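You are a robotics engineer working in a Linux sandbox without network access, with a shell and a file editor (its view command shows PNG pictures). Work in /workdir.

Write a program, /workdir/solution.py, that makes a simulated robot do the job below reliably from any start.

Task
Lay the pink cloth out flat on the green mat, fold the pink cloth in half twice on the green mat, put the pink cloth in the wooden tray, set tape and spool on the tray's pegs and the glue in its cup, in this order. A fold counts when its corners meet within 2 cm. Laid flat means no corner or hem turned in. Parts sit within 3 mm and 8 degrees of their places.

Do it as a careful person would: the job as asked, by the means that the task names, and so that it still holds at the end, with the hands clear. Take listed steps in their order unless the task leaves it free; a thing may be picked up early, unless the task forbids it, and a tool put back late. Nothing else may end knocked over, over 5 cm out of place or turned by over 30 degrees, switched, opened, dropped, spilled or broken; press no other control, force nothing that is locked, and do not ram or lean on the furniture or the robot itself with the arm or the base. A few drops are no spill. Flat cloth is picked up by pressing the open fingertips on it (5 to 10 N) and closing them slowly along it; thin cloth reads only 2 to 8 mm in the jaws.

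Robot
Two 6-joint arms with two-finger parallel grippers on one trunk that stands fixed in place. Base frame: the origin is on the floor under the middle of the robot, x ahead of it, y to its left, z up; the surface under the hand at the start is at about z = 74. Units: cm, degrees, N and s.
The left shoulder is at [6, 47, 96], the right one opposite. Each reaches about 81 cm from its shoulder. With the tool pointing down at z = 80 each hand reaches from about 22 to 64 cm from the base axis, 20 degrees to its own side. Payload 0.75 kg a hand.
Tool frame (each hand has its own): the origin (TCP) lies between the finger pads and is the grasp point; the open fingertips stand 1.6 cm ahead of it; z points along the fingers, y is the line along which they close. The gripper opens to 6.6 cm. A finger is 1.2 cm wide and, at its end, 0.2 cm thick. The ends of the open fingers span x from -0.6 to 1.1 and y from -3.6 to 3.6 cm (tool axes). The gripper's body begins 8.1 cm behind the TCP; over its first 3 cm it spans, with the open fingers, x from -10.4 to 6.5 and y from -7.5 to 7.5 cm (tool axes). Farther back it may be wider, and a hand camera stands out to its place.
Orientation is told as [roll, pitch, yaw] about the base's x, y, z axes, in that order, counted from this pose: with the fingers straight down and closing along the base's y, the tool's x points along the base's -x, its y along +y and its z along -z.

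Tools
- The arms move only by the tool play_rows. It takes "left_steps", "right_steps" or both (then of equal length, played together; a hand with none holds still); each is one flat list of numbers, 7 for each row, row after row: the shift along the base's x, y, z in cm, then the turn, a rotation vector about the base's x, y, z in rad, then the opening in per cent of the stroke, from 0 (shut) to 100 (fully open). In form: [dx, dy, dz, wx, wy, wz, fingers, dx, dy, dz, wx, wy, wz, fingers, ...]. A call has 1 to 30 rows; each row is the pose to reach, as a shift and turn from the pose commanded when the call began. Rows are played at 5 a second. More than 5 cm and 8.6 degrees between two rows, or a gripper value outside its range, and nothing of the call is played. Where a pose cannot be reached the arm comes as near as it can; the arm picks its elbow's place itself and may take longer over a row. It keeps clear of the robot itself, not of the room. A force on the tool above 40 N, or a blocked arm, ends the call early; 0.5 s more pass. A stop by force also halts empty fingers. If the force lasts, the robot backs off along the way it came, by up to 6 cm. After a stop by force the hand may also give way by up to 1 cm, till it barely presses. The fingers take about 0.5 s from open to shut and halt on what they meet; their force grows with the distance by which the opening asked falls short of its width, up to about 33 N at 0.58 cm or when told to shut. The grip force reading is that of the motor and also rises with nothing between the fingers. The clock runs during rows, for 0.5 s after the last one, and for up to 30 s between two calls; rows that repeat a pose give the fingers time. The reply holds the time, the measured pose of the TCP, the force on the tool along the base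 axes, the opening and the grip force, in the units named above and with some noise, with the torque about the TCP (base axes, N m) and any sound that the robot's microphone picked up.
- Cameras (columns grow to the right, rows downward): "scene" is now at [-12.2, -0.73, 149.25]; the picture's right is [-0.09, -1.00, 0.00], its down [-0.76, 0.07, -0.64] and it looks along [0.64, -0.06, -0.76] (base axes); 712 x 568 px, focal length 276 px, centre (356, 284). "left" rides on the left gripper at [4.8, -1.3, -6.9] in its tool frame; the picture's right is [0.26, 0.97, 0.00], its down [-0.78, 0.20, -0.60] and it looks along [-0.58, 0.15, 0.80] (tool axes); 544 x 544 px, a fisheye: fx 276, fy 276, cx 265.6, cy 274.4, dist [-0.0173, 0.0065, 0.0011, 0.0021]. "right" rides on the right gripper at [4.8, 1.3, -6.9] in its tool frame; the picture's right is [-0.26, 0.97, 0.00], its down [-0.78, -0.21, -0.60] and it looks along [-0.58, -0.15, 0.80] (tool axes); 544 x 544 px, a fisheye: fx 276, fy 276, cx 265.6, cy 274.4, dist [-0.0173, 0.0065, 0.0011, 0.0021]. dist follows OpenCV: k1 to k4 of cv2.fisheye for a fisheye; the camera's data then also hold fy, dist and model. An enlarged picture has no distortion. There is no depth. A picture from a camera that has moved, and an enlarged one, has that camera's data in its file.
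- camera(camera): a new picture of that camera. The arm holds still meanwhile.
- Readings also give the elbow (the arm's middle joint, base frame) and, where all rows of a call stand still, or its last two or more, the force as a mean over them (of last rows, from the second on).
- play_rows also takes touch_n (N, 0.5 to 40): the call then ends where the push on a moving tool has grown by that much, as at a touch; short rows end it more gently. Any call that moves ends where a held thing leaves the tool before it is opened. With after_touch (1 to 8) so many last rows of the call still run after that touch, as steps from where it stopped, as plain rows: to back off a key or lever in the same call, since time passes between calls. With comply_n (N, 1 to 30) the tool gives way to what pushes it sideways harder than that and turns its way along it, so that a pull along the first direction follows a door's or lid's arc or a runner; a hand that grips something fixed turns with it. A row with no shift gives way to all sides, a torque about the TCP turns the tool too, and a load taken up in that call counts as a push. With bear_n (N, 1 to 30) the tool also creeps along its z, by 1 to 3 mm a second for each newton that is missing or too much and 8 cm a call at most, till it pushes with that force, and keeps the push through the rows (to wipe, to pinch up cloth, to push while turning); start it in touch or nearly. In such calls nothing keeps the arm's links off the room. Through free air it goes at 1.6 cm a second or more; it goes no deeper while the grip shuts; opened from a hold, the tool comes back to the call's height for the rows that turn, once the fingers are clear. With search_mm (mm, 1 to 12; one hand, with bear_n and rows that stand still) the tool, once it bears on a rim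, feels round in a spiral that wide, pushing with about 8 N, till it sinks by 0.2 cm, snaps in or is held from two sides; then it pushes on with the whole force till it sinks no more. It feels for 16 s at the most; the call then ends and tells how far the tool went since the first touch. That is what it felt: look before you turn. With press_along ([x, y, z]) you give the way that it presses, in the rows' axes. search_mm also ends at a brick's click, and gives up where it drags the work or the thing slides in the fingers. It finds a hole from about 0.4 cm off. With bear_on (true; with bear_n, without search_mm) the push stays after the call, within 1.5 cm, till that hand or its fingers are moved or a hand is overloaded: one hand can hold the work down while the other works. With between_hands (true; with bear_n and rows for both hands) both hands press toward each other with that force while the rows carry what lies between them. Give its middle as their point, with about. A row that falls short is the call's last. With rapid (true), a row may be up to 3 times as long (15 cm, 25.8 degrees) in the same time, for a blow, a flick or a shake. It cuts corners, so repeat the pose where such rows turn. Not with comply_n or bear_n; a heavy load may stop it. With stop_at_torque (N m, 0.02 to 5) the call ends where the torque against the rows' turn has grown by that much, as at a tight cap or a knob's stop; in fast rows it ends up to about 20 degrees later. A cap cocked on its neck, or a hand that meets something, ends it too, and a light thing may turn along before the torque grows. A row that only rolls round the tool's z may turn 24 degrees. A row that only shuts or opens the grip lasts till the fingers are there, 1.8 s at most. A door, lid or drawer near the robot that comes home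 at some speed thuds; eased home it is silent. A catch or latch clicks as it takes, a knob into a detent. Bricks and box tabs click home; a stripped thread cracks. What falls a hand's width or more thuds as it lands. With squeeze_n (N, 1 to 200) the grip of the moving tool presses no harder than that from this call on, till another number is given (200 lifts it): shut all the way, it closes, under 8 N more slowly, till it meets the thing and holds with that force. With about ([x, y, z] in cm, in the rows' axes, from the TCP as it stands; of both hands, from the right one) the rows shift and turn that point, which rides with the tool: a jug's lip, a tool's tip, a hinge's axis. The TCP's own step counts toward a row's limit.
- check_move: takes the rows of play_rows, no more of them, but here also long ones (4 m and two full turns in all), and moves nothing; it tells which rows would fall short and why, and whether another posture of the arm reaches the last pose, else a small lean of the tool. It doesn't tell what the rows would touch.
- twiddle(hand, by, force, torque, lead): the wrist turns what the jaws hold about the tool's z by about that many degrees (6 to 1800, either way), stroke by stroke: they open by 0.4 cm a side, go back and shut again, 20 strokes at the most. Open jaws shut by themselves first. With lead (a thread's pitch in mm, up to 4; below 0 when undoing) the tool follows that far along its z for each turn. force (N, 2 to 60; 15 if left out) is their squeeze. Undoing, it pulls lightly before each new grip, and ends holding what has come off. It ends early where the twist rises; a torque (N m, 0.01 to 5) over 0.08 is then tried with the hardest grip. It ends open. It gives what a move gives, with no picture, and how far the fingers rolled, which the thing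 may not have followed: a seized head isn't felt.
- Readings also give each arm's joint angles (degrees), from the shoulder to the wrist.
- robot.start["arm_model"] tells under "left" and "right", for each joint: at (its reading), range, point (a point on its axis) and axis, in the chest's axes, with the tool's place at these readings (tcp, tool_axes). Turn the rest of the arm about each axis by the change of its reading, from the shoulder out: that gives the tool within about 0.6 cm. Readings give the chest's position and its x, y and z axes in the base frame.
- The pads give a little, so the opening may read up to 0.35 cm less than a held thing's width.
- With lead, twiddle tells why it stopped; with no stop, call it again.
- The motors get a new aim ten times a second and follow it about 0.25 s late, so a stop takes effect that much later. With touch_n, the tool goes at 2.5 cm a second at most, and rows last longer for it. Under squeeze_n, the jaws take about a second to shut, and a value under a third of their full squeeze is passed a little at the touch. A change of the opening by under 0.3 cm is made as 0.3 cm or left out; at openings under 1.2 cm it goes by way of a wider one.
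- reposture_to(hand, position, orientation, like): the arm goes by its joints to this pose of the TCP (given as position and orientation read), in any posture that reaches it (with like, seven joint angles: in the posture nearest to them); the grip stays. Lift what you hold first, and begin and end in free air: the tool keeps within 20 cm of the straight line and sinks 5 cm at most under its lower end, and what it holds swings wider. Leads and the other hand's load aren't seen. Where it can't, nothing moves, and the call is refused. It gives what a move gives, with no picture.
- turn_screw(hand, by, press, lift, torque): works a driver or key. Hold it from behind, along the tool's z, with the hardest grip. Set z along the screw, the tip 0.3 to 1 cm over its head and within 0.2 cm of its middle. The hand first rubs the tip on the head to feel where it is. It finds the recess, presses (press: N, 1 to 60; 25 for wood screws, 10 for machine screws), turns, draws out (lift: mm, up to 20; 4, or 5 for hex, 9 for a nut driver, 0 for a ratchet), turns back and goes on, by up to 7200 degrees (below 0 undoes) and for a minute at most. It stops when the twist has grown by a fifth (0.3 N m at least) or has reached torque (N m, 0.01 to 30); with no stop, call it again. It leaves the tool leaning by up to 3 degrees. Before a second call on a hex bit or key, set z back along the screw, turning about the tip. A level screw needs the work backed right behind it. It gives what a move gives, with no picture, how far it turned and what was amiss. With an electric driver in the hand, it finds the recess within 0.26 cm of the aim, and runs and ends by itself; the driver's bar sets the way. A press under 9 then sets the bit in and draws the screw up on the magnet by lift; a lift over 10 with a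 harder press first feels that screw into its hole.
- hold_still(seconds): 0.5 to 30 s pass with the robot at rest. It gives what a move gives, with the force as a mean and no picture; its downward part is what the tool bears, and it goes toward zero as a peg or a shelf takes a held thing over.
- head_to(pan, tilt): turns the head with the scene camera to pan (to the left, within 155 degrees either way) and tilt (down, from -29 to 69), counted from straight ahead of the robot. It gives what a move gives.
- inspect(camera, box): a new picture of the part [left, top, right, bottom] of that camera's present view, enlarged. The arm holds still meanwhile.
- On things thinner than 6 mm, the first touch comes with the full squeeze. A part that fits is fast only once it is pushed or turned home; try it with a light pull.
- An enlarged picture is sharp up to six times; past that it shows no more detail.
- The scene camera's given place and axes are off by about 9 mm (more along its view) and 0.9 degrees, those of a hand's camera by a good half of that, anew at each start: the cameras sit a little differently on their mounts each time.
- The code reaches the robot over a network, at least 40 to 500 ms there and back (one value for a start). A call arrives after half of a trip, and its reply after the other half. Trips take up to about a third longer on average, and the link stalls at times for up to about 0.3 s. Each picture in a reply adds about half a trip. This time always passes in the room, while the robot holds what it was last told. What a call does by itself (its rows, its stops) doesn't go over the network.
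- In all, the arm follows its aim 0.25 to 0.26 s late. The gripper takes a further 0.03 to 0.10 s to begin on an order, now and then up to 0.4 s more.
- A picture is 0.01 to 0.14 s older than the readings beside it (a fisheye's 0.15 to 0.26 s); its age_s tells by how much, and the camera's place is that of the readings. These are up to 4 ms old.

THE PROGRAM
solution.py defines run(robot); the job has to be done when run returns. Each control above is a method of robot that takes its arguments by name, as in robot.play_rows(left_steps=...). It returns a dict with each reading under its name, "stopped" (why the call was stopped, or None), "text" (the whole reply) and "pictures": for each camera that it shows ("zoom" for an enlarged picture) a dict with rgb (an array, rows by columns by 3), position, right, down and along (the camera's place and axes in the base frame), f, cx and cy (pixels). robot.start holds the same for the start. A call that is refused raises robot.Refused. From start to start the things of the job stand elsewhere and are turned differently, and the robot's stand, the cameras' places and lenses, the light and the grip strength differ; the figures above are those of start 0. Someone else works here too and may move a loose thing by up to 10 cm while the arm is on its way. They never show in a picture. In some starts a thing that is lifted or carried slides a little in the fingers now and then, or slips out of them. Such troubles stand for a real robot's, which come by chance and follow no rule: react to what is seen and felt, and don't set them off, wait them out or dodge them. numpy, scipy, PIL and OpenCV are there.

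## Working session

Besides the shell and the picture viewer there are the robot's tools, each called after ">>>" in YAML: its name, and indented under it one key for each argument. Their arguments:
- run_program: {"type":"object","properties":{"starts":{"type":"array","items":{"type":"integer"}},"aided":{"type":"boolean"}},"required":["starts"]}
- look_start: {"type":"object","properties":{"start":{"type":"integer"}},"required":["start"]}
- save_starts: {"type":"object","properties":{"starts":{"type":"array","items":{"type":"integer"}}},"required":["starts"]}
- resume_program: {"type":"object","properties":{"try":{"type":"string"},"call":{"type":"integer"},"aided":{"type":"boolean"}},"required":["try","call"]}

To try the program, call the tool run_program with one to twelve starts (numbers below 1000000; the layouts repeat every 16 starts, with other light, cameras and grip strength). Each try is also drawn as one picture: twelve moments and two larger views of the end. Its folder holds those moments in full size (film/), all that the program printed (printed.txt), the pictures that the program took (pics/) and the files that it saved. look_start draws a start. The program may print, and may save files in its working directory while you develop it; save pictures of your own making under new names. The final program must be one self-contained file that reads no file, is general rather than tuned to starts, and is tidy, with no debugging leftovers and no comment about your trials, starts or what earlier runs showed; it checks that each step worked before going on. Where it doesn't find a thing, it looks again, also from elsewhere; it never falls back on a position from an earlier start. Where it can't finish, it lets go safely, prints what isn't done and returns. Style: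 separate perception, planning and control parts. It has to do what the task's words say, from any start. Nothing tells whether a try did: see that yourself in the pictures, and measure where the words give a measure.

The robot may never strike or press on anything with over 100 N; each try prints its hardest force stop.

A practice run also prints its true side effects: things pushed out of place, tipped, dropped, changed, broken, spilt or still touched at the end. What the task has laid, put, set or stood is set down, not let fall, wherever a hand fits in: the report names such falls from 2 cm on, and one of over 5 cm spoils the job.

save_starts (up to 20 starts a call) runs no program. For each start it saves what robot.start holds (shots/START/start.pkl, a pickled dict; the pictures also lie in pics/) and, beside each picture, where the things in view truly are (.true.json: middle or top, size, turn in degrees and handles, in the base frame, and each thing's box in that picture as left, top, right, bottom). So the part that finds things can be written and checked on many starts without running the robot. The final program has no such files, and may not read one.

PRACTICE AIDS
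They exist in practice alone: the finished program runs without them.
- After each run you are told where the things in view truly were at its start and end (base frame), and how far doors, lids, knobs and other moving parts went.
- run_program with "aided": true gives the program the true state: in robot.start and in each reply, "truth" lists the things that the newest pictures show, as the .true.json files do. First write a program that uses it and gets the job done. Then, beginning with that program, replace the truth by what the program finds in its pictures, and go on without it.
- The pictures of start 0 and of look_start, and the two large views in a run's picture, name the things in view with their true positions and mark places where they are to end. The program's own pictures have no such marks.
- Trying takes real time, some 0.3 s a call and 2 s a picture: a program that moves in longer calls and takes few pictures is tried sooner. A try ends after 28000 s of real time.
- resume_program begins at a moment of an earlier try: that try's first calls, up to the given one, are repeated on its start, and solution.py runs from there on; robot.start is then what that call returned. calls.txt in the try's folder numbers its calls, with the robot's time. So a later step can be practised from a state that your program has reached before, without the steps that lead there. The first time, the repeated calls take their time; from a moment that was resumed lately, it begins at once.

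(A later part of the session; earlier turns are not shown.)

```bash
cd /workdir; cat src/70_spread.py dev/r5.py
```

```text
# ======================================================================== the job: cloth

class ClothHands:
    """Finds the cloth, pinches it up and lets go of it."""

    def __init__(self, rig):
        self.rig = rig
        self.grips = {}

    def holding(self):
        return [side for side in self.grips if self.rig.holds(side)]

    def look(self):
        for half in ((27.0, 48.0), (40.0, 75.0)):
            outline = find_cloth(self.rig.table_view(np.array([47.0, 12.0]), half), (47.0, 5.0), 60.0)
            if outline is not None:
                return outline
            self.rig.park(*[side for side in SIDES if side not in self.holding()])
        raise Trouble("the cloth is not in view")

    def release(self, *sides, park=True):
        for side in sides:
            self.grips.pop(side, None)
        if sides:
            self.rig.fingers(sides, PINCH_WIDTH)
            if park:
                self.rig.park(*sides)

    def put_down(self):
        """Lowers whatever the hands still hold, and lets go of it."""
        rig, held = self.rig, self.holding()
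        if held:
            rig.follow({side: [rig.place(side).at_height(MAT_Z + 4.0)] for side in held}, may_stop=True)
        self.release(*SIDES)

    def confirm(self, outline, corners, pinches):
        """The corners as the hands' own cameras see them; a corner that is not there is left out."""
        rig, found = self.rig, {}
        views = rig.look_closely({s: pinches[s].place._replace(p=at(c.xy + c.inward, MAT_Z))
                                  for s, c in corners.items()})
        for side, corner in corners.items():
            close = refine_cloth(outline, views[side], lambda p: rig.clear_of_fingers(side, views[side], p))
            if close is None:
                continue
            options = close.corners(160.0)
            if corner.angle > 125.0:
                options.append(close.farthest(lambda p: -np.linalg.norm(p - corner.xy, axis=1)))
            options = [c for c in options if norm(c.xy - corner.xy) < 4.0 and c.inward @ corner.inward > 0.6]
            if options:
                found[side] = min(options, key=lambda c: norm(c.xy - corner.xy) + c.angle / 20.0)
        return found

    def take(self, outline, corners, plan):
        """Pinches up these corners, one a hand, as plan(side, corner) says; tells whether all are held."""
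        rig = self.rig
        pinches = {side: plan(side, corner) for side, corner in corners.items()}
        if not all(pinches.values()):
            return False
        found = self.confirm(outline, corners, pinches)
        if len(found) < len(corners):
            return False
        pinches = {side: plan(side, found[side]) or pinches[side] for side in corners}
        rig.pinch(pinches)
        rig.follow({side: [rig.place(side).moved(2.5 * UP)] for side in pinches}, speed=1.5, may_stop=True)
        self.grips.update(pinches)
        return all(rig.holds(side) for side in pinches)


class Pair:
    """Two grips on the cloth, which move like the ends of one bar so that the cloth is never twisted."""

    def __init__(self, rig, outline):
        self.rig = rig
        left, right = (rig.tips(side)[:2] for side in SIDES)
        self.middle, self.way, self.span = (left + right) / 2, bearing(left - right), norm(left - right)
        self.headings = {side: rig.aim[side].heading - self.way for side in SIDES}
        self.trails_ahead = cross2(left - right, outline.points.mean(0) - right) < 0

    def places(self, middle, z, way=None):
        way = 90.0 + self.rig.mat.yaw if way is None else way
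        return {side: self.rig.arms[side].allowed(
            Place(at(middle + SIGN[side] * toward(way) * self.span / 2, z), self.headings[side] + way))
            for side in SIDES}

    def follow(self, *steps, **options):
        self.rig.follow({side: [step[side] for step in steps] for side in SIDES}, **options)

    def hang(self, middle, z):
        """Lifts the cloth clear of the table and turns the bar square to the mat."""
        turning = wrap(90.0 + self.rig.mat.yaw - self.way)
        steps = [self.places(self.middle + u * (middle - self.middle), np.interp(u, (0, 1), (MAT_Z + 12.0, z)),
                             self.way + u * turning) for u in (0.35, 0.7, 1.0)]
        self.follow({side: self.rig.place(side).moved(7.0 * UP) for side in SIDES}, *steps, settle=1)

    def stretch(self, most):
        """Draws the hands apart until the cloth between them is taut, or this long."""
        rig = self.rig
        for side in 3 * SIDES:
            before = self.span
            if before > most - 1.0:
                break
            rig.fingers([side], *[0.0] * 10, bear_n=2.0, press_along=[0, SIGN[side], 0])
            self.span = norm(rig.tips("left") - rig.tips("right"))
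            if self.span - before < 1.2:
                self.span -= 0.8
                break
        self.span = min(self.span, most)

    def lay(self, start, top, end):
        """Lowers the hanging cloth along a slope, so that it trails behind the hands."""
        back = unit(start - end)
        self.follow(self.places(start, top), settle=4)
        low = self.places(end, MAT_Z + 1.0)
        for side, place in low.items():
            low[side] = place._replace(tilt=self.rig.arms[side].level_tilt(place.p + 2.0 * UP, place.heading) or 0.0)
        self.follow(self.places(end + 7.0 * back, MAT_Z + 4.0),
                    {side: place.moved(at(3.0 * back, 0.5)) for side, place in low.items()}, low, speed=2.5)


class Spreader(ClothHands):
    """Opens the cloth out by hanging it from corners and laying it down as a trail."""
    HANG_Z = MAT_Z + CLOTH + 3.0
    HEM_SPAN = 26.0              # between two hands that have each gathered a corner

    def __init__(self, rig):
        super().__init__(rig)
        self.misses = 0
        self.trails = 0
        self.cover = 0.0         # before the last lay from a hem

    def run(self):
        self.rig.park(*SIDES)
        for _ in range(40):
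            try:
                held = self.holding()
                if len(held) == 1:
                    self.open_from_corner(held[0])
                elif held:
                    self.put_down()
                elif self.lies_flat_or_work_on():
                    return
            except Trouble as trouble:
                print("spreading:", trouble)
                if len(self.holding()) == 1:
                    self.release(OTHER[self.holding()[0]])
                else:
                    self.put_down()
        raise Trouble("the cloth does not lie flat")

    def take_one_of(self, side, outline, corners, styles):
        """Tries the corner and the style whose turn it is; after a miss the hand is taken away."""
        arm = self.rig.arms[side]
        options = [(c, s) for c in corners for s in styles if plan_pinch(arm, c, s)]
        if options:
            corner, swings = options[self.misses % len(options)]
            if self.take(outline, {side: corner}, lambda _, c: plan_pinch(arm, c, swings)):
                self.misses = 0
                return True
        self.misses += 1
        self.release(side)
        return False

    def lies_flat_or_work_on(self):
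        rig, outline = self.rig, self.look()
        sheet = Sheet(outline, rig.mat)
        if sheet.is_flat():
            return True
        hems = share_hems(outline, rig.arms)
        if hems and self.misses < 3 and (sheet.cover > self.cover + 0.04 or sheet.cover > 0.8):
            self.lay_from_hem(outline, hems[self.misses // 2 % len(hems)], sheet.cover)
        else:
            self.cover, self.trails = 0.0, 0
            corners = heap_corners(outline)
            side = "left" if corners[0].xy[1] > 0 else "right"
            self.take_one_of(side, outline, corners, [ALONG_HEMS])
        return False

    def trail(self, side):
        """Hangs the cloth from one hand and lays it down behind that hand."""
        rig, sign = self.rig, SIGN[side]
        top, low = np.array([27.0, -sign * 13.0, 121.0]), np.array([62.0, sign * 20.0, MAT_Z + 3.0])
        heading = bearing(top - low) + self.grips[side].swing
        top, low = (rig.arms[side].allowed(Place(p, heading)) for p in (top, low))
        rig.go(side, rig.place(side).at_height(max(rig.tips(side)[2], 100.0)), top, settle=3)
        rig.go(side, low.moved(at(3.0 * unit((top.p - low.p)[:2]), 0.5)), low, speed=3.0)
        self.trails += 1

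    def open_from_corner(self, keeper):
        """From one grip: a short trail passes its tip to the other hand, a long one leads to a whole hem."""
        rig, picker = self.rig, OTHER[keeper]
        self.trail(keeper)
        outline, grip = self.look(), rig.tips(keeper)[:2]
        tip = outline.farthest(lambda p: np.linalg.norm(p - grip, axis=1))
        if outline.depth(grip) < -12.0:
            self.release(keeper)
        elif norm(tip.xy - grip) < (CLOTH + 2.5, CLOTH - 1.0, CLOTH - 5.0)[min(self.trails, 3) - 1]:
            self.release(keeper)
            self.take_one_of(picker, outline, [tip], [ALONG_HEMS, ACROSS_EDGE])
        else:
            outline = self.join(picker, outline, lambda o: shoulders(o, grip, SIGN[keeper]), [ACROSS_EDGE])
            self.lay_from_side(keeper, Pair(rig, outline))

    def join(self, picker, outline, find, styles):
        """The free hand takes one of the corners that find picks; returns the outline it was taken from."""
        self.misses = 0
        while not self.take_one_of(picker, outline, find(outline), styles):
            if self.misses > 2:
                self.release(*SIDES)
                raise Trouble("the second hand found no hold")
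            outline = self.look()
        return outline

    def lay_from_side(self, keeper, pair):
        """Lays the cloth from a corner and a point on a far hem, which bares the corner next to the held one."""
        rig, picker = self.rig, OTHER[keeper]
        if pair.trails_ahead:
            return self.lay_flat(pair)
        y = 1.5 + SIGN[keeper] * (14.5 - pair.span / 2)
        pair.hang(np.array([30.0, y]), self.HANG_Z)
        pair.lay(np.array([26.0, y]), self.HANG_Z, np.array([64.0, y]))
        outline, grip, other = self.look(), rig.tips(keeper)[:2], rig.tips(picker)[:2]
        if any(ends["left"].xy[0] + ends["right"].xy[0] < 2 * (grip[0] - 22.0) and outline.area > 0.6 * CLOTH ** 2
               for ends in share_hems(outline, rig.arms)):
            return self.release(*SIDES)
        self.release(picker, park=False)
        outline = self.join(picker, outline, lambda o: trailing_corners(o, grip, other), [ALONG_HEMS, ACROSS_EDGE])
        return self.lay_flat(Pair(rig, outline))

    def lay_from_hem(self, outline, ends, cover):
        rig = self.rig
        chord = ends["left"].xy - ends["right"].xy
        give = np.clip((norm(chord) - 30.0) / 2, 0.0, 2.0) * unit(chord)

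        def plan(side, corner):
            pinch = plan_pinch(rig.arms[side], corner)
            return pinch and pinch._replace(slide=-SIGN[side] * give)

        if self.take(outline, ends, plan):
            self.misses, self.cover = 0, cover
            self.lay_flat(Pair(rig, outline))
        else:
            self.misses += 1
            rig.follow({side: [rig.place(side).at_height(MAT_Z + 1.0)] for side in SIDES}, may_stop=True)
            self.release(*SIDES)

    def lay_flat(self, pair):
        """Lays the cloth from one whole hem onto its place, and strokes the gathered corners out."""
        rig = self.rig
        middle, trail = spread_middle(rig.mat), toward(rig.mat.yaw + (0.0 if pair.trails_ahead else 180.0))
        pair.hang(middle, self.HANG_Z)
        pair.stretch(self.HEM_SPAN)
        end = middle - trail * (CLOTH / 2 - 5.0)
        start = end + trail * 38.0
        pair.lay(np.array([max(start[0], 25.0), start[1]]), self.HANG_Z, end)
        rig.press({side: 2.4 * (SIGN[side] * toward(90.0 + rig.mat.yaw) - trail) for side in SIDES}, 3.0, PINCH_WIDTH)
        self.release(*SIDES)

def edge_pinch(arm, point, inward, width=6.0, off=0.6, side=None):
    """Across an edge; the inner finger stays where it is."""
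    opts = []
    for rank, swing in enumerate(ACROSS_EDGE):
        c = toward(bearing(inward) + swing - np.sign(swing) * 90.0)
        outer = point - inward * off
        p = pinch_at(arm, outer + c * width / 2, bearing(inward) + swing, swing, width)
        if p: opts.append((5.0 * rank + abs(p.place.tilt) + 0.2 * abs(arm.spin(point, p.place.heading)), rank, p._replace(slide=c * width / 2)))
    return min(opts)[2] if opts else None

def both(rig, *shifts, **k):
    rig.follow({s: [rig.place(s).moved(x) for x in shifts] for s in SIDES}, **k)

def tilted(arm, middle, heading, tilt, swing, width):
    edge = turn("ZY", [heading, -tilt]) @ TOOL_DOWN @ [0.55 * np.clip(tilt / 6.0, -1.0, 1.0), 0.0, 0.0]
    return Pinch(Place(at(middle, MAT_Z) - edge, heading, tilt), middle, width, swing)

def sheet(w):
    o = w.look(); fl, nl, nr, fr = Sheet(o, w.rig.mat).corners
    return o, {"left": fl, "right": fr}, {"left": nl, "right": nr}, unit(nl.xy + nr.xy - fl.xy - fr.xy), unit(fl.xy - fr.xy + nl.xy - nr.xy)

def hv(rig, side, name="hv"):
    v = rig.hand_view(side); p, R = rig.pose(side); u = v.pixels(p + R @ TIPS).round().astype(int)
    _save(name + side[0], v.rgb[max(u[1] - 170, 0):u[1] + 130, max(u[0] - 170, 0):u[0] + 170])

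def gaps():
    c = np.array(_truth("pink cloth")["own_corners"])
    print("   GAPS", c[:, :2] - c[0, :2] if norm(c[0] - c[2]) < 12 and 0 else "", {"%d%d" % (i, j): round(norm(c[i] - c[j]), 1) for i in range(4) for j in range(i) if norm(c[i] - c[j]) < 12})

def bar(rig):
    l, r = (rig.tips(s)[:2] for s in SIDES); way0 = bearing(l - r); span = norm(l - r); aims = dict(rig.aim)
    def places(middle, z, way, span=span, roll=0.0):
        return {s: rig.arms[s].allowed(Place(at(np.asarray(middle) + SIGN[s] * toward(way) * span / 2, z), aims[s].heading + way - way0, aims[s].tilt,
                  roll * np.sign(toward(aims[s].heading + 90 - way0) @ toward(90)))) for s in SIDES}
    return places, (l + r) / 2, way0

def go2(rig, *steps, **k):
    rig.follow({s: [x[s] for x in steps] for s in SIDES}, **k)

def xpin(arm, point, inward, depth, off=0.8):
    return edge_pinch(arm, point, inward, depth + off, off)

def scoop1(w, s, point, way, roll=35.0, width=3.5, run=4.0, force=2.0, front=1, pics=True, rise=0.0):
    """front=1: the hand's front is to the right of way"""
    rig = w.rig; c = at(way * math.cos(math.radians(roll)), math.sin(math.radians(roll)))
    spot = Place(at(point - way * 1.3, MAT_Z + 0.7) + c * width / 2, bearing(way) - 90.0 * front, 0.0, roll * front)
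    rig.go(s, spot.moved(8 * UP), spot, opening=width, settle=2); rig.reach(s, spot, 0.2)
    rig.press({s: way * (run - rise)}, force, width); print("scoop", rig.tips(s) - spot.p, rig.reply[s + "_wrist_force"])
    if pics: hv(rig, s)
    if rise:
        rig.go(s, rig.place(s).moved(at(way * rise, 0.6)), speed=0.6)
        if pics: hv(rig, s)
    rig.fingers([s], 2.0, 1.0, 0.0, 0.0); print("width", rig.width(s)); w.grips[s] = None
    rig.go(s, rig.place(s).moved(at(way * 0.5, 3.0)), speed=1.0); print("width", rig.width(s))
    if pics: hv(rig, s)
    return spot


def mid1(w, inset=1.6, end=37.0, yl=7.0, roll=30.0, drag=5.0):
    rig = w.rig; o, far, near, down, left = sheet(w)
    pins = {s: pinch_at(rig.arms[s], (near[s].xy + far[s].xy) / 2 - SIGN[s] * left * inset, bearing(-SIGN[s] * left), 0, 6.0) for s in SIDES}
    rig.follow({s: [p.place.moved(8 * UP)] for s, p in pins.items()}, opening=6.0)
    rig.pinch(pins); w.grips.update(pins)
    both(rig, 3 * UP, speed=1.5); print([rig.width(s) for s in SIDES])
    pair = Pair(rig, o); y = yl - 17.5; x0 = end + 14.5 + drag
    pair.follow(pair.places(pair.middle, MAT_Z + 18.0), pair.places(np.array([x0, y]), MAT_Z + 17.5), settle=3, speed=2.5)
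    low = pair.places(np.array([end, y]), MAT_Z + 1.0)
    low = {s: p._replace(roll=SIGN[s] * roll) for s, p in low.items()}
    pair.follow({s: p.moved([7, 0, 2.5]) for s, p in low.items()}, low, speed=2.0, settle=1)
    rig.fingers(SIDES, 2.5); both(rig, np.array([-2.5, 0, 2.5]), np.array([-2.5, 0, 8]), speed=1.5)
    rig.follow({s: [rig.place(s)._replace(roll=0.0)] for s in SIDES})
    w.release(*SIDES); w.look(); gaps()

def wide(rig, name="wide", c=(42.0, 0.0), half=(20.0, 26.0)):
    _save(name, cv2.resize(rig.table_view(np.array(c), half, 18.0).rgb, None, fx=0.7, fy=0.7))

def scoop2(w, s, point, way, roll=35.0, tilt=20.0, width=3.5, run=4.0, force=2.0, front=-1):
    rig = w.rig; spot = Place(at(point - way * 1.3, MAT_Z + 0.7), bearing(way) - 90.0 * front, tilt, roll * front)
    R = rig.arms[s].rotation(spot); c = R[:, 1] * np.sign(R[2, 1]); spot = spot.moved(c * width / 2 + 0.6 * abs(R[2, 0]) * UP)
    rig.go(s, spot.moved(8 * UP), spot, opening=width, settle=2); rig.reach(s, spot, 0.2)
    rig.press({s: way * run}, force, width); print("scoop", rig.tips(s) - spot.p, rig.reply[s + "_wrist_force"]); hv(rig, s)
    rig.fingers([s], 2.0, 1.0, 0.0, 0.0); print("width", rig.width(s)); w.grips[s] = None
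    rig.go(s, rig.place(s).moved(at(way * 0.5, 2.0)), speed=1.0); print("width", rig.width(s))

def aimed(p, fingers, closing):
    z = unit(fingers); y = unit(closing - z * (closing @ z))
    heading, pitch, roll = Rotation.from_matrix(np.c_[np.cross(y, z), y, z] @ TOOL_DOWN).as_euler("ZYX", degrees=True)
    return Place(p, heading, -pitch, roll)

def peel(w, inset=2.2, h=11.0, move=(3.0, 2.0), **k):
    rig = w.rig; o, far, near, down, left = sheet(w); s = "right"
    A, K = near["left"].xy, far["left"].xy; print("A", A, "K", K); e = -down
    scoop2(w, s, A - left * inset, e, **k)
    rig.go(s, Place(at(A + e * (2 + move[0]) - left * (inset + move[1]), MAT_Z + h), bearing(left), 35.0, -15.0), speed=1.5, settle=2)
    top = rig.tips(s) + at(left * inset, 0); guess = at(top[:2] + e * math.sqrt(14.5 ** 2 - h * h), MAT_Z)
    t, sp = math.radians(45), math.radians(45)
    spot = aimed(guess, at(-left * math.sin(t), -math.cos(t)), at(e * math.cos(sp) - left * math.sin(sp) * math.cos(t), math.sin(sp) * math.sin(t))); print(spot)
    rig.go("left", spot.moved(at(left * 12, 14)), spot.moved(at(left * 7 + e * 1.5, 6)), opening=STROKE, settle=2)
    v = rig.hand_view("left", learn=True); _save("lh", v.rgb); wide(rig); gaps()
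    o = find_cloth(v, guess[:2], 9.0); K = o.farthest(lambda p: p @ (e + left)).xy; print("K", K, "guess", guess, _truth("pink cloth")["own_corners"], _S["shift"])
    K = at(K, MAT_Z); u = unit(top - K); G = K + 2.6 * u - at(left * 2.2, 0); print("G", G, u)
    rig.go("left", spot._replace(p=G + at(left * 4.5, 0)), opening=4.0, settle=1, speed=2.0); hv(rig, "left")
    rig.go("left", spot._replace(p=G), speed=1.0, settle=1); rig.reach("left", spot._replace(p=G), 0.3); hv(rig, "left")
    rig.fingers(["left"], 2.0, 1.0, 0.0, 0.0); print("width", rig.width("left")); hv(rig, "left"); w.grips["left"] = None; wide(rig); gaps()

def layfold(w, x0=31.0, y=-3.0, tl=20.0, tr=40.0, roll=25.0):
    rig = w.rig; L, R = rig.tips("left"), rig.tips("right"); span = norm(L - R); print("span", span, L, R)
    def places(m, z, way=90.0, roll=0.0, span=span):
        return {s: Place(at(np.asarray(m) + SIGN[s] * toward(way) * span / 2, MAT_Z + z), way / 3 - 30 - SIGN[s] * 90.0, {"left": tl, "right": tr}[s], SIGN[s] * roll) for s in SIDES}
    m = (L + R)[:2] / 2
    go2(rig, places(m, 14, 25.0), places(m, 24, 70.0), places((x0, y), 37.0), settle=4, speed=2.5); wide(rig); gaps(); print([rig.width(s) for s in SIDES])
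    go2(rig, places((x0, y), 35.0), places((x0 + 9, y), 27.0), places((x0 + 27, y), 11.0), speed=2.0, settle=1); wide(rig)
    o = w.look(); gaps(); sh = Sheet(o, rig.mat); K2, P2 = sh.corners[1].xy, sh.corners[2].xy; print("K2", K2, "P2", P2, _truth("pink cloth")["own_corners"])
    way = bearing(K2 - P2); fwd = toward(way - 90); q = K2 + fwd * 2.2 - toward(way) * (2.6 + span / 2)
    go2(rig, places(q + fwd * 13, 12.5, way), places(q + fwd * 6, 6.0, way, roll), speed=2.0, settle=1); _save("lh", rig.hand_view("left").rgb); wide(rig)
    go2(rig, places(q + fwd * 2, 2.5, way, roll), places(q, 1.2, way, roll), speed=1.5, settle=1); hv(rig, "left"); hv(rig, "right"); wide(rig); gaps()
    rig.fingers(SIDES, 2.5); hv(rig, "left"); hv(rig, "right")
    rig.follow({s: [rig.place(s).moved(at(d, 0.5)), rig.place(s).moved(at(1.3 * d, 8.0))._replace(roll=0.0)] for s, d in (("left", -3.5 * fwd + 1.5 * toward(way)), ("right", -4.0 * toward(way) - 1.0 * fwd))}, speed=1.0)
    w.release(*SIDES); w.look(); gaps(); wide(rig)

def mid1r(w, inset=1.6, m1=(44.5, -14.0), way=180.0, roll=30.0, drag=4.5):
    rig = w.rig; o, far, near, down, left = sheet(w)
    pins = {s: pinch_at(rig.arms[s], (near[s].xy + far[s].xy) / 2 - SIGN[s] * left * inset, bearing(-SIGN[s] * left), 0, 6.0) for s in SIDES}
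    rig.follow({s: [p.place.moved(8 * UP)] for s, p in pins.items()}, opening=6.0)
    rig.pinch(pins); w.grips.update(pins)
    both(rig, 3 * UP, speed=1.5); print([rig.width(s) for s in SIDES])
    pair = Pair(rig, o); m1 = np.array(m1); back = toward(way - 90); m0 = m1 + back * (14.5 + drag)
    def pl(m, z, wy, r=0.0):
        return {s: Place(at(m + SIGN[s] * toward(wy) * pair.span / 2, MAT_Z + z), wy - (180.0 if s == "left" else 0.0) - (wy - 90) * (0.5 if s == "right" else 0.3), 0.0, SIGN[s] * r) for s in SIDES}
    pair.follow(pair.places(pair.middle, MAT_Z + 19.0), *[pl(pair.middle + u * (m0 - pair.middle), 19.5, 90 + u * (way - 90)) for u in (0.33, 0.66)], pl(m0, 17.5, way), settle=3, speed=2.5); wide(rig)
    pair.follow(pl(m1 + 7 * back, 3.5, way, roll), pl(m1, 1.2, way, roll), speed=2.0, settle=1); wide(rig)
    rig.fingers(SIDES, 2.5); both(rig, at(-2.5 * back, 2.5), at(-2.5 * back, 8), speed=1.5)
    rig.follow({s: [rig.place(s)._replace(roll=0.0)] for s in SIDES})
    w.release(*SIDES); w.look(); gaps()

def strip(w):
    o, far, near, down, left = sheet(w)
    M, C = ((far[s].xy + near[s].xy) / 2 for s in SIDES)
    return M, C, toward(bearing(-down) + 90), -down

def ridge(w, inset=0.9, tilt=25.0, hs=((3, 0), (6, 0), (9, 0))):
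    rig = w.rig; M, C, e, f = strip(w); s = "right"
    p = tilted(rig.arms[s], C + e * inset, bearing(e), tilt, 0, 6.0)
    rig.go(s, p.place.moved(8 * UP), opening=6.0); rig.pinch({s: p}); w.grips[s] = p
    rig.go("left", Place(at(M + e * 9, MAT_Z + 14), bearing(-e), 40.0), Place(at(M + e * 7, MAT_Z + 5), bearing(-e), 40.0), settle=1)
    for h, d in hs:
        rig.go(s, p.place.moved(at(e * d, h)), speed=1.5, settle=2); print(rig.width(s)); _save("lh", rig.hand_view("left").rgb[60:460, 70:470]); wide(rig, c=(45, -5), half=(18, 15))

def fold2(w, inset=0.9, h=7.5, tl=28.0, zl=0.8, along=14.0, way=160.0, end=(41.0, -11.0), drag=5.0, roll=25.0, pics=False, skew=0.0, top=17.5, stretch=0.0, speed=2.0):
    rig = w.rig; o, far, near, down, left = sheet(w); s = "right"
    C, M = ((x["left"].xy + x["right"].xy) / 2 for x in (far, near)); e = toward(bearing(far["left"].xy - far["right"].xy) + 90)
    C = o.farthest(lambda p: -(p - C) @ e - 3 * np.abs(cross2(e, p - C))).xy
    p = pinch_at(rig.arms[s], C + e * inset, bearing(-e), 0, 6.0)
    rig.go(s, p.place.moved(8 * UP), opening=6.0); rig.pinch({s: p}); w.grips[s] = p
    rig.go(s, p.place.moved(at(e * 0, h)), speed=1.5, settle=2); print(rig.width(s))
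    o, far, near, down, left = sheet(w); gaps(); mid = (near["left"].xy + near["right"].xy) / 2; R = rig.tips(s)[:2]; e = unit(mid - R); print("mid", mid, R)
    spot = Place(at(R + e * math.sqrt(along ** 2 - (h - zl) ** 2 * 0.5), MAT_Z + zl), bearing(-e), tl)
    rig.go("left", spot.moved(at(e * 3, 14)), spot.moved(at(e * 3, 6)), opening=STROKE, settle=1)
    if pics: hv(rig, "left")
    rig.go("left", spot, speed=1.5, settle=1); rig.reach("left", spot, 0.25); print("left err", rig.tips("left") - spot.p)
    if pics: hv(rig, "left")
    rig.fingers(["left"], *np.linspace(5.5, 0, 6), 0.0); print("width", rig.width("left")); w.grips["left"] = None
    if pics: hv(rig, "left"); wide(rig)
    c = np.array(_truth("pink cloth")["own_corners"])[:, :2] + _S["shift"]; print("corner distances", np.linalg.norm(c - rig.tips("left")[:2], axis=1))
    L, R = rig.tips("left"), rig.tips("right"); span = along + stretch; way0 = bearing(L - R) % 360; aims = dict(rig.aim); end = np.array(end)
    def places(m, z, wy, r=0.0):
        return {s: Place(at(m + SIGN[s] * toward(wy) * span / 2, MAT_Z + z), aims[s].heading + wy - way0, aims[s].tilt, r) for s in SIDES}
    m = (L + R)[:2] / 2; back = toward(way - 90 + skew); m0 = end + back * (14.5 + drag)
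    go2(rig, places(m, h + 2, way0), places(m, top + (2 if top > 15 else 0), way0), places(m0, top, way), settle=3, speed=2.5); print([rig.width(s) for s in SIDES])
    wide(rig, c=(40, 0), half=(16, 16)); gaps()
    go2(rig, places(end + (drag + 2) * back, 4.0, way, roll), places(end, 1.2, way, roll), speed=speed, settle=1)
    if pics: wide(rig); gaps()
    rig.fingers(SIDES, 2.5); both(rig, at(-2.5 * back, 2.5), at(-2.5 * back, 8), speed=1.5)
    rig.follow({s: [rig.place(s)._replace(roll=0.0).moved(np.array([0, SIGN[s] * 12, 4]))] for s in SIDES})
    w.release(*SIDES); w.look(); gaps(); wide(rig, c=(45, -5), half=(16, 16))

def carry(w, z=7.0, roll=40.0, run=4.5, tray=(55.7, -45.1), over=1.0):
    rig = w.rig; o, far, near, down, left = sheet(w); s = "right"; gaps()
    a = (near["right"].xy + far["right"].xy) / 2; way = toward(bearing(far["right"].xy - near["right"].xy) + 90)
    scoop2(w, s, a, way, roll, 0.0, 3.5, run, front=1); gaps2(w)
    p = rig.place(s); tx, ty = tray
    path = [p.at_height(MAT_Z + z).moved(at(way * z * 0.3, 0)), Place(at((tx, -20), MAT_Z + z), 10.0, 0.0, 30.0), Place(at((tx, ty + 13), MAT_Z + z), 0.0, 0.0, 30.0)]
    rig.go(s, *path, speed=2.0, settle=1); wide(rig, c=(52, -35), half=(18, 25)); gaps()
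    low = Place(at((tx, ty - 6.25 - over), 74.5 + 1.3), 0.0, 0.0, 30.0)
    rig.go(s, low.moved([0, 7, 3.5]), low, speed=1.5, settle=1); wide(rig, c=(52, -45), half=(15, 15)); gaps(); hv(rig, s)
    rig.fingers([s], 2.0); rig.go(s, low.moved([0, -2.0, 1.5]), low.moved([0, -3.5, 5.0]), low.moved([0, -3.5, 12.0])._replace(roll=0.0), speed=1.0)
    w.release(s); wide(rig, c=(52, -45), half=(15, 15)); gaps()

def gaps2(w):
    wide(w.rig, c=(45, -10), half=(16, 16)); gaps()

def run(robot):
    q = open("/workdir/dev/queue").read().strip().split("\n"); open("/workdir/dev/queue", "w").write("\n".join(q[1:]))
    rig = _restore(robot, "009"); w = Spreader(rig); print(q[0]); eval(q[0])
```

```bash
cd /workdir; cat dev/harness.py dev/hooks.py dev/build.sh dev/p1.py dev/p2.py dev/brief.py dev/mock.py dev/load.py dev/mont.py
```

```text
# ======================================================================== dev harness
import time as _time, pickle as _pickle, traceback as _tb, os as _os, glob as _glob
np.set_printoptions(precision=1, suppress=True, linewidth=250)
_log = open("log.txt", "a")
_T0 = _time.time()
_S = {"t": 0.0, "n": 0, "call": 0, "pic": 0}
_print = print
_START = _os.getcwd().split("start")[-1]
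def print(*a):
    _log.write("[%d %.0fs] " % (_S["call"], _S["t"]) + " ".join("%.2f" % x if isinstance(x, float) else str(x) for x in a) + "\n"); _log.flush()
class _Robot:
    def __init__(s, r): s._r = r; s.start = r.start; s.Refused = r.Refused
    def __getattr__(s, n):
        f = getattr(s._r, n)
        def g(**k):
            r = f(**k); _S["call"] += 1; _S["t"] = r.get("t", _S["t"])
            if r.get("stopped"): print("   STOP", r["stopped"])
            if n == "play_rows":
                x = [l for l in r["text"].split("\n") if not l.startswith(("left", "right", "chest", "head", "t:", "stop"))]
                if x: print("   TEXT", x)
            if r.get("pictures"):
                _S["truth"] = r.get("truth") or []
            return r
        return g
def _truth(name):
    x = [t for t in _S.get("truth", []) if t["name"] == name]
    return x[-1] if x else None
def _save(name, rgb):
    _S["n"] += 1; n = "d%03d_%s.jpg" % (_S["n"], name); cv2.imwrite(n, np.ascontiguousarray(rgb[..., ::-1]), [1, 88]); return n
def _wrap(owner, name, after=None, before=None):
    if not (name in owner if isinstance(owner, dict) else hasattr(owner, name)): return
    f = owner[name] if isinstance(owner, dict) else getattr(owner, name)
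    def g(*a, **k):
        if before: before(*a, **k)
        r = f(*a, **k)
        if after: after(r, *a, **k)
        return r
    if isinstance(owner, dict): owner[name] = g
    else: setattr(owner, name, g)
def _dump(rig, path="state.pkl"):
    _pickle.dump(dict(arms={s: a.__dict__ for s, a in rig.arms.items()}, mat=tuple(rig.mat), scene=rig.scene.__dict__, shift=_S.get("shift", 0), empty=getattr(rig, "empty", None)), open(path, "wb"))
def _restore(robot, run):
    d = _pickle.load(open("/workdir/runs/%s_start%s/state.pkl" % (run, _START), "rb"))
    rig = Rig.__new__(Rig); rig.robot = robot; rig.reply = robot.hold_still(seconds=0.5); rig.arms = {}
    for s in SIDES:
        rig.arms[s] = Arm.__new__(Arm); rig.arms[s].__dict__.update(d["arms"][s])
    rig.mat = Frame(*d["mat"]); rig.scene = View.__new__(View); rig.scene.__dict__.update(d["scene"]); _S["shift"] = d["shift"]
    rig.empty = d.get("empty") or {s: 0.0 for s in SIDES}
    rig.lag = {s: np.zeros(6) for s in SIDES}; rig.opening = {s: rig.width(s) if rig.width(s) > 1.0 else 0.0 for s in SIDES}; rig.aim = {}
    for s in SIDES:
        rig.opening[s] = min(rig.opening[s], STROKE); p, R = rig.pose(s); rig.aim[s] = Place(p, bearing(R[:, 1]) - 90.0)
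    _S["rig"] = rig
    return rig
def _draw(o, view, centre, hand):
    top = TopView(view, centre, 14, MAT_Z + .3, .07) if hand else TopView(view, o.middle if o else centre, 30, MAT_Z + .3, .15)
    im = top.rgb.copy()
    if o:
        cv2.polylines(im, [top.to_pixels(o.points).round().astype(np.int32)], True, (255, 255, 255), 1)
        for c in o.corners():
            cv2.line(im, *[tuple(top.to_pixels(p).round().astype(int).tolist()) for p in (c.xy, c.xy + 1.5 * c.inward)], (0, 0, 255), 1)
    t = _truth("pink cloth")
    if t:
        for i, c in enumerate(t["own_corners"]):
            u = top.to_pixels(np.array(c[:2]) + _S.get("shift", 0)).round().astype(int).tolist(); cv2.circle(im, u, 4, (255, 255, 0), 1); cv2.putText(im, str(i), (u[0] + 5, u[1]), 0, .4, (255, 255, 0))
    name = _save("hand" if hand else "scene", im); _S["ims"] = (_S.get("ims", []) + [(top, im, name)])[-3:]; _S["name"] = name
    if not hand: print("  look", name, o and "cover %.2f" % (o.area / CLOTH ** 2), t and t["own_corners"], t and t["lies_open"])
_wrap(globals(), "find_cloth", lambda o, view, centre, *a, **k: _draw(o, view, centre, view.lens is not None))
_wrap(globals(), "refine_cloth", lambda o, old, view, *a, **k: _draw(o, view, view.on_level(np.array([272., 150.]), MAT_Z), True))
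def _pinch_before(rig, pinches, *a, **k):
    for top, im, name in _S.get("ims", [])[-len(pinches) - 1:]:
        for pinch in pinches.values():
            for c in pinch.contacts(): cv2.circle(im, top.to_pixels(c).round().astype(int).tolist(), 3, (0, 255, 255), -1)
        cv2.imwrite(name, np.ascontiguousarray(im[..., ::-1]))
def _pinch_after(r, rig, pinches, *a, **k):
    for side, pinch in pinches.items():
        p, R = rig.pose(side)
        print("  pinch", side, pinch.middle, "head %.0f tilt %.0f" % pinch.place[1:3], "swing", pinch.swing, "err", rig.tips(side) - pinch.place.p, "roll %.1f" % math.degrees(R[2, 1]), "w", rig.width(side), "F", rig.reply[side + "_wrist_force"])
_wrap(Rig, "pinch", _pinch_after, _pinch_before)
def _cal_after(r, rig):
    t = _truth("green mat"); _S["rig"] = rig
    if t: _S["shift"] = rig.mat.origin - t["top"][:2]
    print("calibrated", rig.mat, _S.get("shift"), [len(a.sightings) for a in rig.arms.values()], getattr(rig, "empty", None)); _dump(rig)
_wrap(Rig, "calibrate", _cal_after)
if _os.path.exists("/workdir/dev/hooks.py"): exec(open("/workdir/dev/hooks.py").read())
_run = run
def run(robot):
    try: _run(_Robot(robot))
    except Exception: print(_tb.format_exc()); _print("EXC", _tb.format_exc()[-200:])
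    if "rig" in _S: _dump(_S["rig"])
    print("real time %.0f" % (_time.time() - _T0))
_wrap(ClothHands, "take", lambda r, w, o, corners, *a, **k: print("  take", [(s, c.xy, round(c.angle)) for s, c in corners.items()], "->", r, [w.rig.width(s) for s in SIDES]))
def _fingers_after(r, rig, sides, *o, **k):
    if "bear_n" in k: print("   pull", sides, "span %.1f" % norm(rig.tips("left") - rig.tips("right")), [rig.reply[s + "_wrist_force"] for s in SIDES], [rig.width(s) for s in SIDES])
_wrap(Rig, "fingers", _fingers_after)
for _n in ("open_from_corner", "lay_from_side", "lay_from_hem", "lay_flat"): _wrap(Spreader, _n, None, lambda w, *a, _n=_n: print(_n.upper(), [x if isinstance(x, str) else ("span %.1f way %.0f" % (x.span, x.way), x.trails_ahead) for x in a if isinstance(x, (str, Pair))], [w.rig.width(s) for s in SIDES]))
_wrap(Sheet, "is_flat", lambda r, s: print("  flat?", r, "cover %.3f" % s.cover, "sides", s.sides, "diag", s.diagonals, "dents", s.dents, "margin %.1f" % s.margin, "hems", [round(float(h.doubt), 1) for h in find_hems(s.outline)]))
def _time_limit(*a, **k):
    if _S["t"] > _S.get("limit", 340): raise SystemError("time")
for _n in ("open_from_corner", "lay_from_hem"): _wrap(Spreader, _n, None, _time_limit)
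np.set_printoptions(precision=2, suppress=True, linewidth=250)
_PN = {'tape': 'narrow green tape roll', 'spool': 'copper wire spool', 'glue': 'small white glue bottle'}
def _fit_after(r, view, part, foot, axes, spread):
    t = _truth(_PN[part.name]); name = ""
    if view.lens is not None:
        im = view.rgb.copy(); lean = Rotation.align_vectors([r[1]], [UP])[0].as_matrix()
        for u in view.pixels(r[0] + rings_seen(part, part.rims, (view.p - r[0]) @ lean, 24)[0] @ lean.T): cv2.circle(im, u.round().astype(int).tolist(), 1, (255, 0, 255), -1)
        if _S.get("tray"):
            for u in view.pixels(np.array([at(_S["tray"].to_base(p), TRAY_Z) for p in [(TRAY_NEAR, y) for y in range(-12, 13)] + [(x, y) for x in range(-21, -12) for y in (-12.5, 12.5)]])): cv2.circle(im, u.round().astype(int).tolist(), 1, (0, 255, 255), -1)
        name = _save(part.name, im)
        print("   fit", part.name, name, "moved", r[0] - foot, "axis", np.degrees(r[1][:2]), "share %.2f" % r[2], "local", _S.get("tray") and _S["tray"].to_local(r[0]) - part.seat, "z %.2f" % r[0][2], "truth", t and (t["centre"], t["tilt"]))
_wrap(globals(), "fit_part", _fit_after)
def _tray_after(r, view, tray):
    if r: _S["tray"] = r
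    if view.lens is not None: print("   tray", r and (r.origin - tray.origin, round(r.yaw - tray.yaw, 2)))
_wrap(globals(), "fit_tray", _tray_after)
_wrap(Setter, "survey", lambda r, w: print("SURVEY", [(p.name, w.tray.to_local(f) - p.seat, _truth(_PN[p.name]) and (_truth(_PN[p.name])["centre"], _truth(_PN[p.name])["tilt"])) for p, f in r.items()]))
_wrap(Room, "grasp", lambda r, room, part, foot: print("  grasp", part.name, r, "clear %.2f" % room.hand_clearance(r, grasp_opening(part))))
_wrap(Setter, "pick", lambda r, w, *a: print("  picked", w.rig.width("right"), r))
_wrap(Setter, "insert", lambda r, w, *a: print("  inserted", r))
def _go_after(r, rig, side, *places, **k):
    if "tray" in _S and k.get("speed", 9) <= 1.5: print("     go z %.2f" % places[-1].p[2], "err", rig.tips(side) - places[-1].p, "F", rig.reply[side + "_wrist_force"], "w", rig.width(side))
_wrap(Rig, "go", _go_after)
_wrap(Rig, "sink", lambda r, rig, side, *a, **k: print("     sink", r, rig.tips(side) - rig.aim[side].p, rig.reply[side + "_wrist_force"], rig.width(side)))
#!/bin/bash
cd /workdir; cat src/*.py dev/$1.py dev/harness.py > solution.py; python3 -m py_compile solution.py; python3 -m pyflakes solution.py 2>/dev/null | head

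def run(robot):
    rig = Rig(robot); rig.calibrate(); rig.park(*SIDES); s = "right"
    T = rig.mat.to_base([7, -37])
    rig.table_view(T + [-10, -3], (24, 24), 10.0)
    rig.table_view(T + [-17, 0], (6, 14), 4.0)
    P = T + [-17, 0]
    for d, z, h in (((-1, 8), 83, 90), ((-3, 8), 80, 180 - 40), ((3, 8), 80, 0), ((2, 0), 80.5, 0), ((0, 0), 82, 90), ((0, -8), 82, 90), ((2, -8), 81, 0), ((-8, 0), 90, 90), ((0, 3), 90, 0)):
        pl = rig.arms[s].allowed(Place(at(P + d, z), h))
        rig.go(s, rig.place(s).at_height(90), pl.at_height(90), pl, settle=2)
        v = rig.hand_view(s, learn=True); print(pl, len(rig.arms[s].sightings), v.p)
    rig.park(s)

def run(robot):
    rig = Rig(robot); rig.calibrate(); rig.park("left")
    Setter(rig).run()
import sys,re
for d in sys.argv[1:]:
    print('==',d)
    out=[]
    for l in open(d+'/log.txt'):
        l=l.strip()
        m=re.match(r'\[(\d+) (\d+)s\]\s+(.*)',l)
        if not m: continue
        c,t,x=m.groups()
        if x.startswith('look'):
            p=x.split(); out.append(f"{p[1][1:4]}:{p[-1]}")
        elif x.startswith('take'):
            out.append('take'+''.join(re.findall(r"\('(.)",x)).upper()+('+' if '-> True' in x else '-')+x[x.rfind('['):].replace(' ',''))
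        elif x.startswith(('OPEN','LAY')): out.append(f"\n  [{c} {t}] "+x.split()[0][:12]+' '+' '.join(re.findall(r"span [\d.]+ way -?\d+|True|False",x)))
        elif x.startswith('pull'): out.append('pull'+re.search(r'span ([\d.]+)',x).group(1))
        elif x.startswith(('STOP','spreading','fold','FLAT')): out.append('<'+x[:60]+'>')
    print(' '.join(out))
exec(open('/workdir/dev/load.py').read())
class Mock:
    """Perfect arms and a flat polygon for cloth."""
    class Refused(Exception): pass
    def __init__(s, n):
        s.start=pickle.load(open(f'/workdir/shots/{n}/start.pkl','rb')); s.arms={h:Arm(h,s.start) for h in SIDES}
        s.pose={h:s.arms[h].read_pose(s.start) for h in SIDES}; s.w={h:6.6 for h in SIDES}; s.t=0; s.poly=None; s.worst={}; s.taut=29
    def reply(s):
        r={'stopped':None,'t':s.t,'text':''}
        for h in SIDES:
            p,R=s.pose[h]; r[h+'_position']=p; r[h+'_orientation']=Rotation.from_matrix(R@TOOL_DOWN).as_euler('xyz',degrees=True); r[h+'_width']=max(s.w[h],0.2); r[h+'_wrist_force']=[0,0,0]
        return r
    def hold_still(s,seconds): return s.reply()
    def play_rows(s,left_steps=None,right_steps=None,bear_n=None,press_along=None,**k):
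        for h,rows in (('left',left_steps),('right',right_steps)):
            if rows is None: continue
            rows=np.reshape(rows,(-1,7)); assert len(rows)<=30; p0,R0=s.pose[h]; a=s.arms[h]
            for r in rows:
                p,R=p0+r[:3],turn_by(r[3:6])@R0; assert norm(p-s.pose[h][0])<=5 and norm(turn_vector(R@s.pose[h][1].T))<=np.radians(8.6) and 0<=r[6]<=100
                q=a.inverse(p,R); miss=norm(a.forward(q)[0]-p); q=np.degrees(q)
                if miss>0.5 or abs(q[4])>120 or q[4]<3 or abs(q[3])>100 or q[1]<-20 or q[1]>100: s.worst[(h,*np.round(p/5)*5)]=(round(miss,1),q.round())
                s.pose[h]=(p,R); s.w[h]=r[6]*.066
            if press_along is not None and press_along[1]:
                d=norm(s.pose['left'][0]-s.pose['right'][0]); s.pose[h]=(s.pose[h][0]+np.array(press_along)*np.clip(s.taut-d,0,4.5),s.pose[h][1])
        s.t+=len(left_steps or right_steps)/7*.2+.7
        return s.reply()
    def render(s,d):
        v=View(d); h,w=v.rgb.shape[:2]; g=v.on_level(np.mgrid[:w,:h].T,CLOTH_Z)
        m=cv2.fillPoly(np.zeros((1200,2000),np.uint8),[((np.array(s.poly)+[0,100])*10).round().astype(int)[:,::-1]],1)
        m=cv2.remap(m,(g[...,1]*10+1000).astype(np.float32),(g[...,0]*10).astype(np.float32),0)
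        return dict(d,rgb=np.where(m[...,None]>0,[240,120,150],[90,90,90]).astype(np.uint8))
    def camera(s,camera):
        d=dict(s.start['pictures'][camera])
        if camera!='scene':
            a=s.arms[camera]; p,R=s.pose[camera]; C=R@a.mount_R; d.update(position=p+R@a.mount_p,right=C[:,0],down=C[:,1],along=C[:,2])
        return {'pictures':{camera:s.render(d)}}
    def inspect(s,camera,box): return {'pictures':{'zoom':s.camera(camera)['pictures'][camera]}}
def mock_rig(n):
    m=Mock(n); rig=Rig(m); rig.mat=find_mat(rig.scene); return m,rig
def square(c,h=17.5,hy=None): return [[c[0]+i*h,c[1]+j*(hy or h)] for i,j in ((1,1),(-1,1),(-1,-1),(1,-1))]
import glob,json,pickle,cv2,numpy as np
exec(''.join(open(f).read() for f in sorted(glob.glob('/workdir/src/*.py'))))
np.set_printoptions(precision=2,suppress=True,linewidth=200)
def pic(path):
    d=json.load(open(path[:-4]+'.json')); d['rgb']=cv2.imread(path)[...,::-1]; return d
def save(path,rgb): cv2.imwrite(path,np.ascontiguousarray(rgb[...,::-1]))
def state(folder):
    d=pickle.load(open(folder+'/state.pkl','rb')); arms={}
    for s in SIDES: arms[s]=Arm.__new__(Arm); arms[s].__dict__.update(d['arms'][s])
    sc=View.__new__(View); sc.__dict__.update(d['scene'])
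    return arms,Frame(*d['mat']),sc,d['shift']
import sys
from PIL import Image, ImageDraw
def mont(files,out,cols=3,w=None):
    ims=[Image.open(f).convert('RGB') for f in files]
    if w: ims=[i.resize((w,int(i.height*w/i.width)),Image.LANCZOS) for i in ims]
    W=max(i.width for i in ims);H=max(i.height for i in ims)
    M=Image.new('RGB',(W*min(cols,len(ims)),H*((len(ims)+cols-1)//cols)))
    for k,(i,f) in enumerate(zip(ims,files)):
        ImageDraw.Draw(i).text((3,3),'/'.join(f.split('/')[-3:]).replace('pics/',''),fill=(255,255,0))
        M.paste(i,((k%cols)*W,(k//cols)*H))
    M.save(out)
if __name__=='__main__':
    mont(sys.argv[4:],sys.argv[1],int(sys.argv[2]),int(sys.argv[3]) or None)
```

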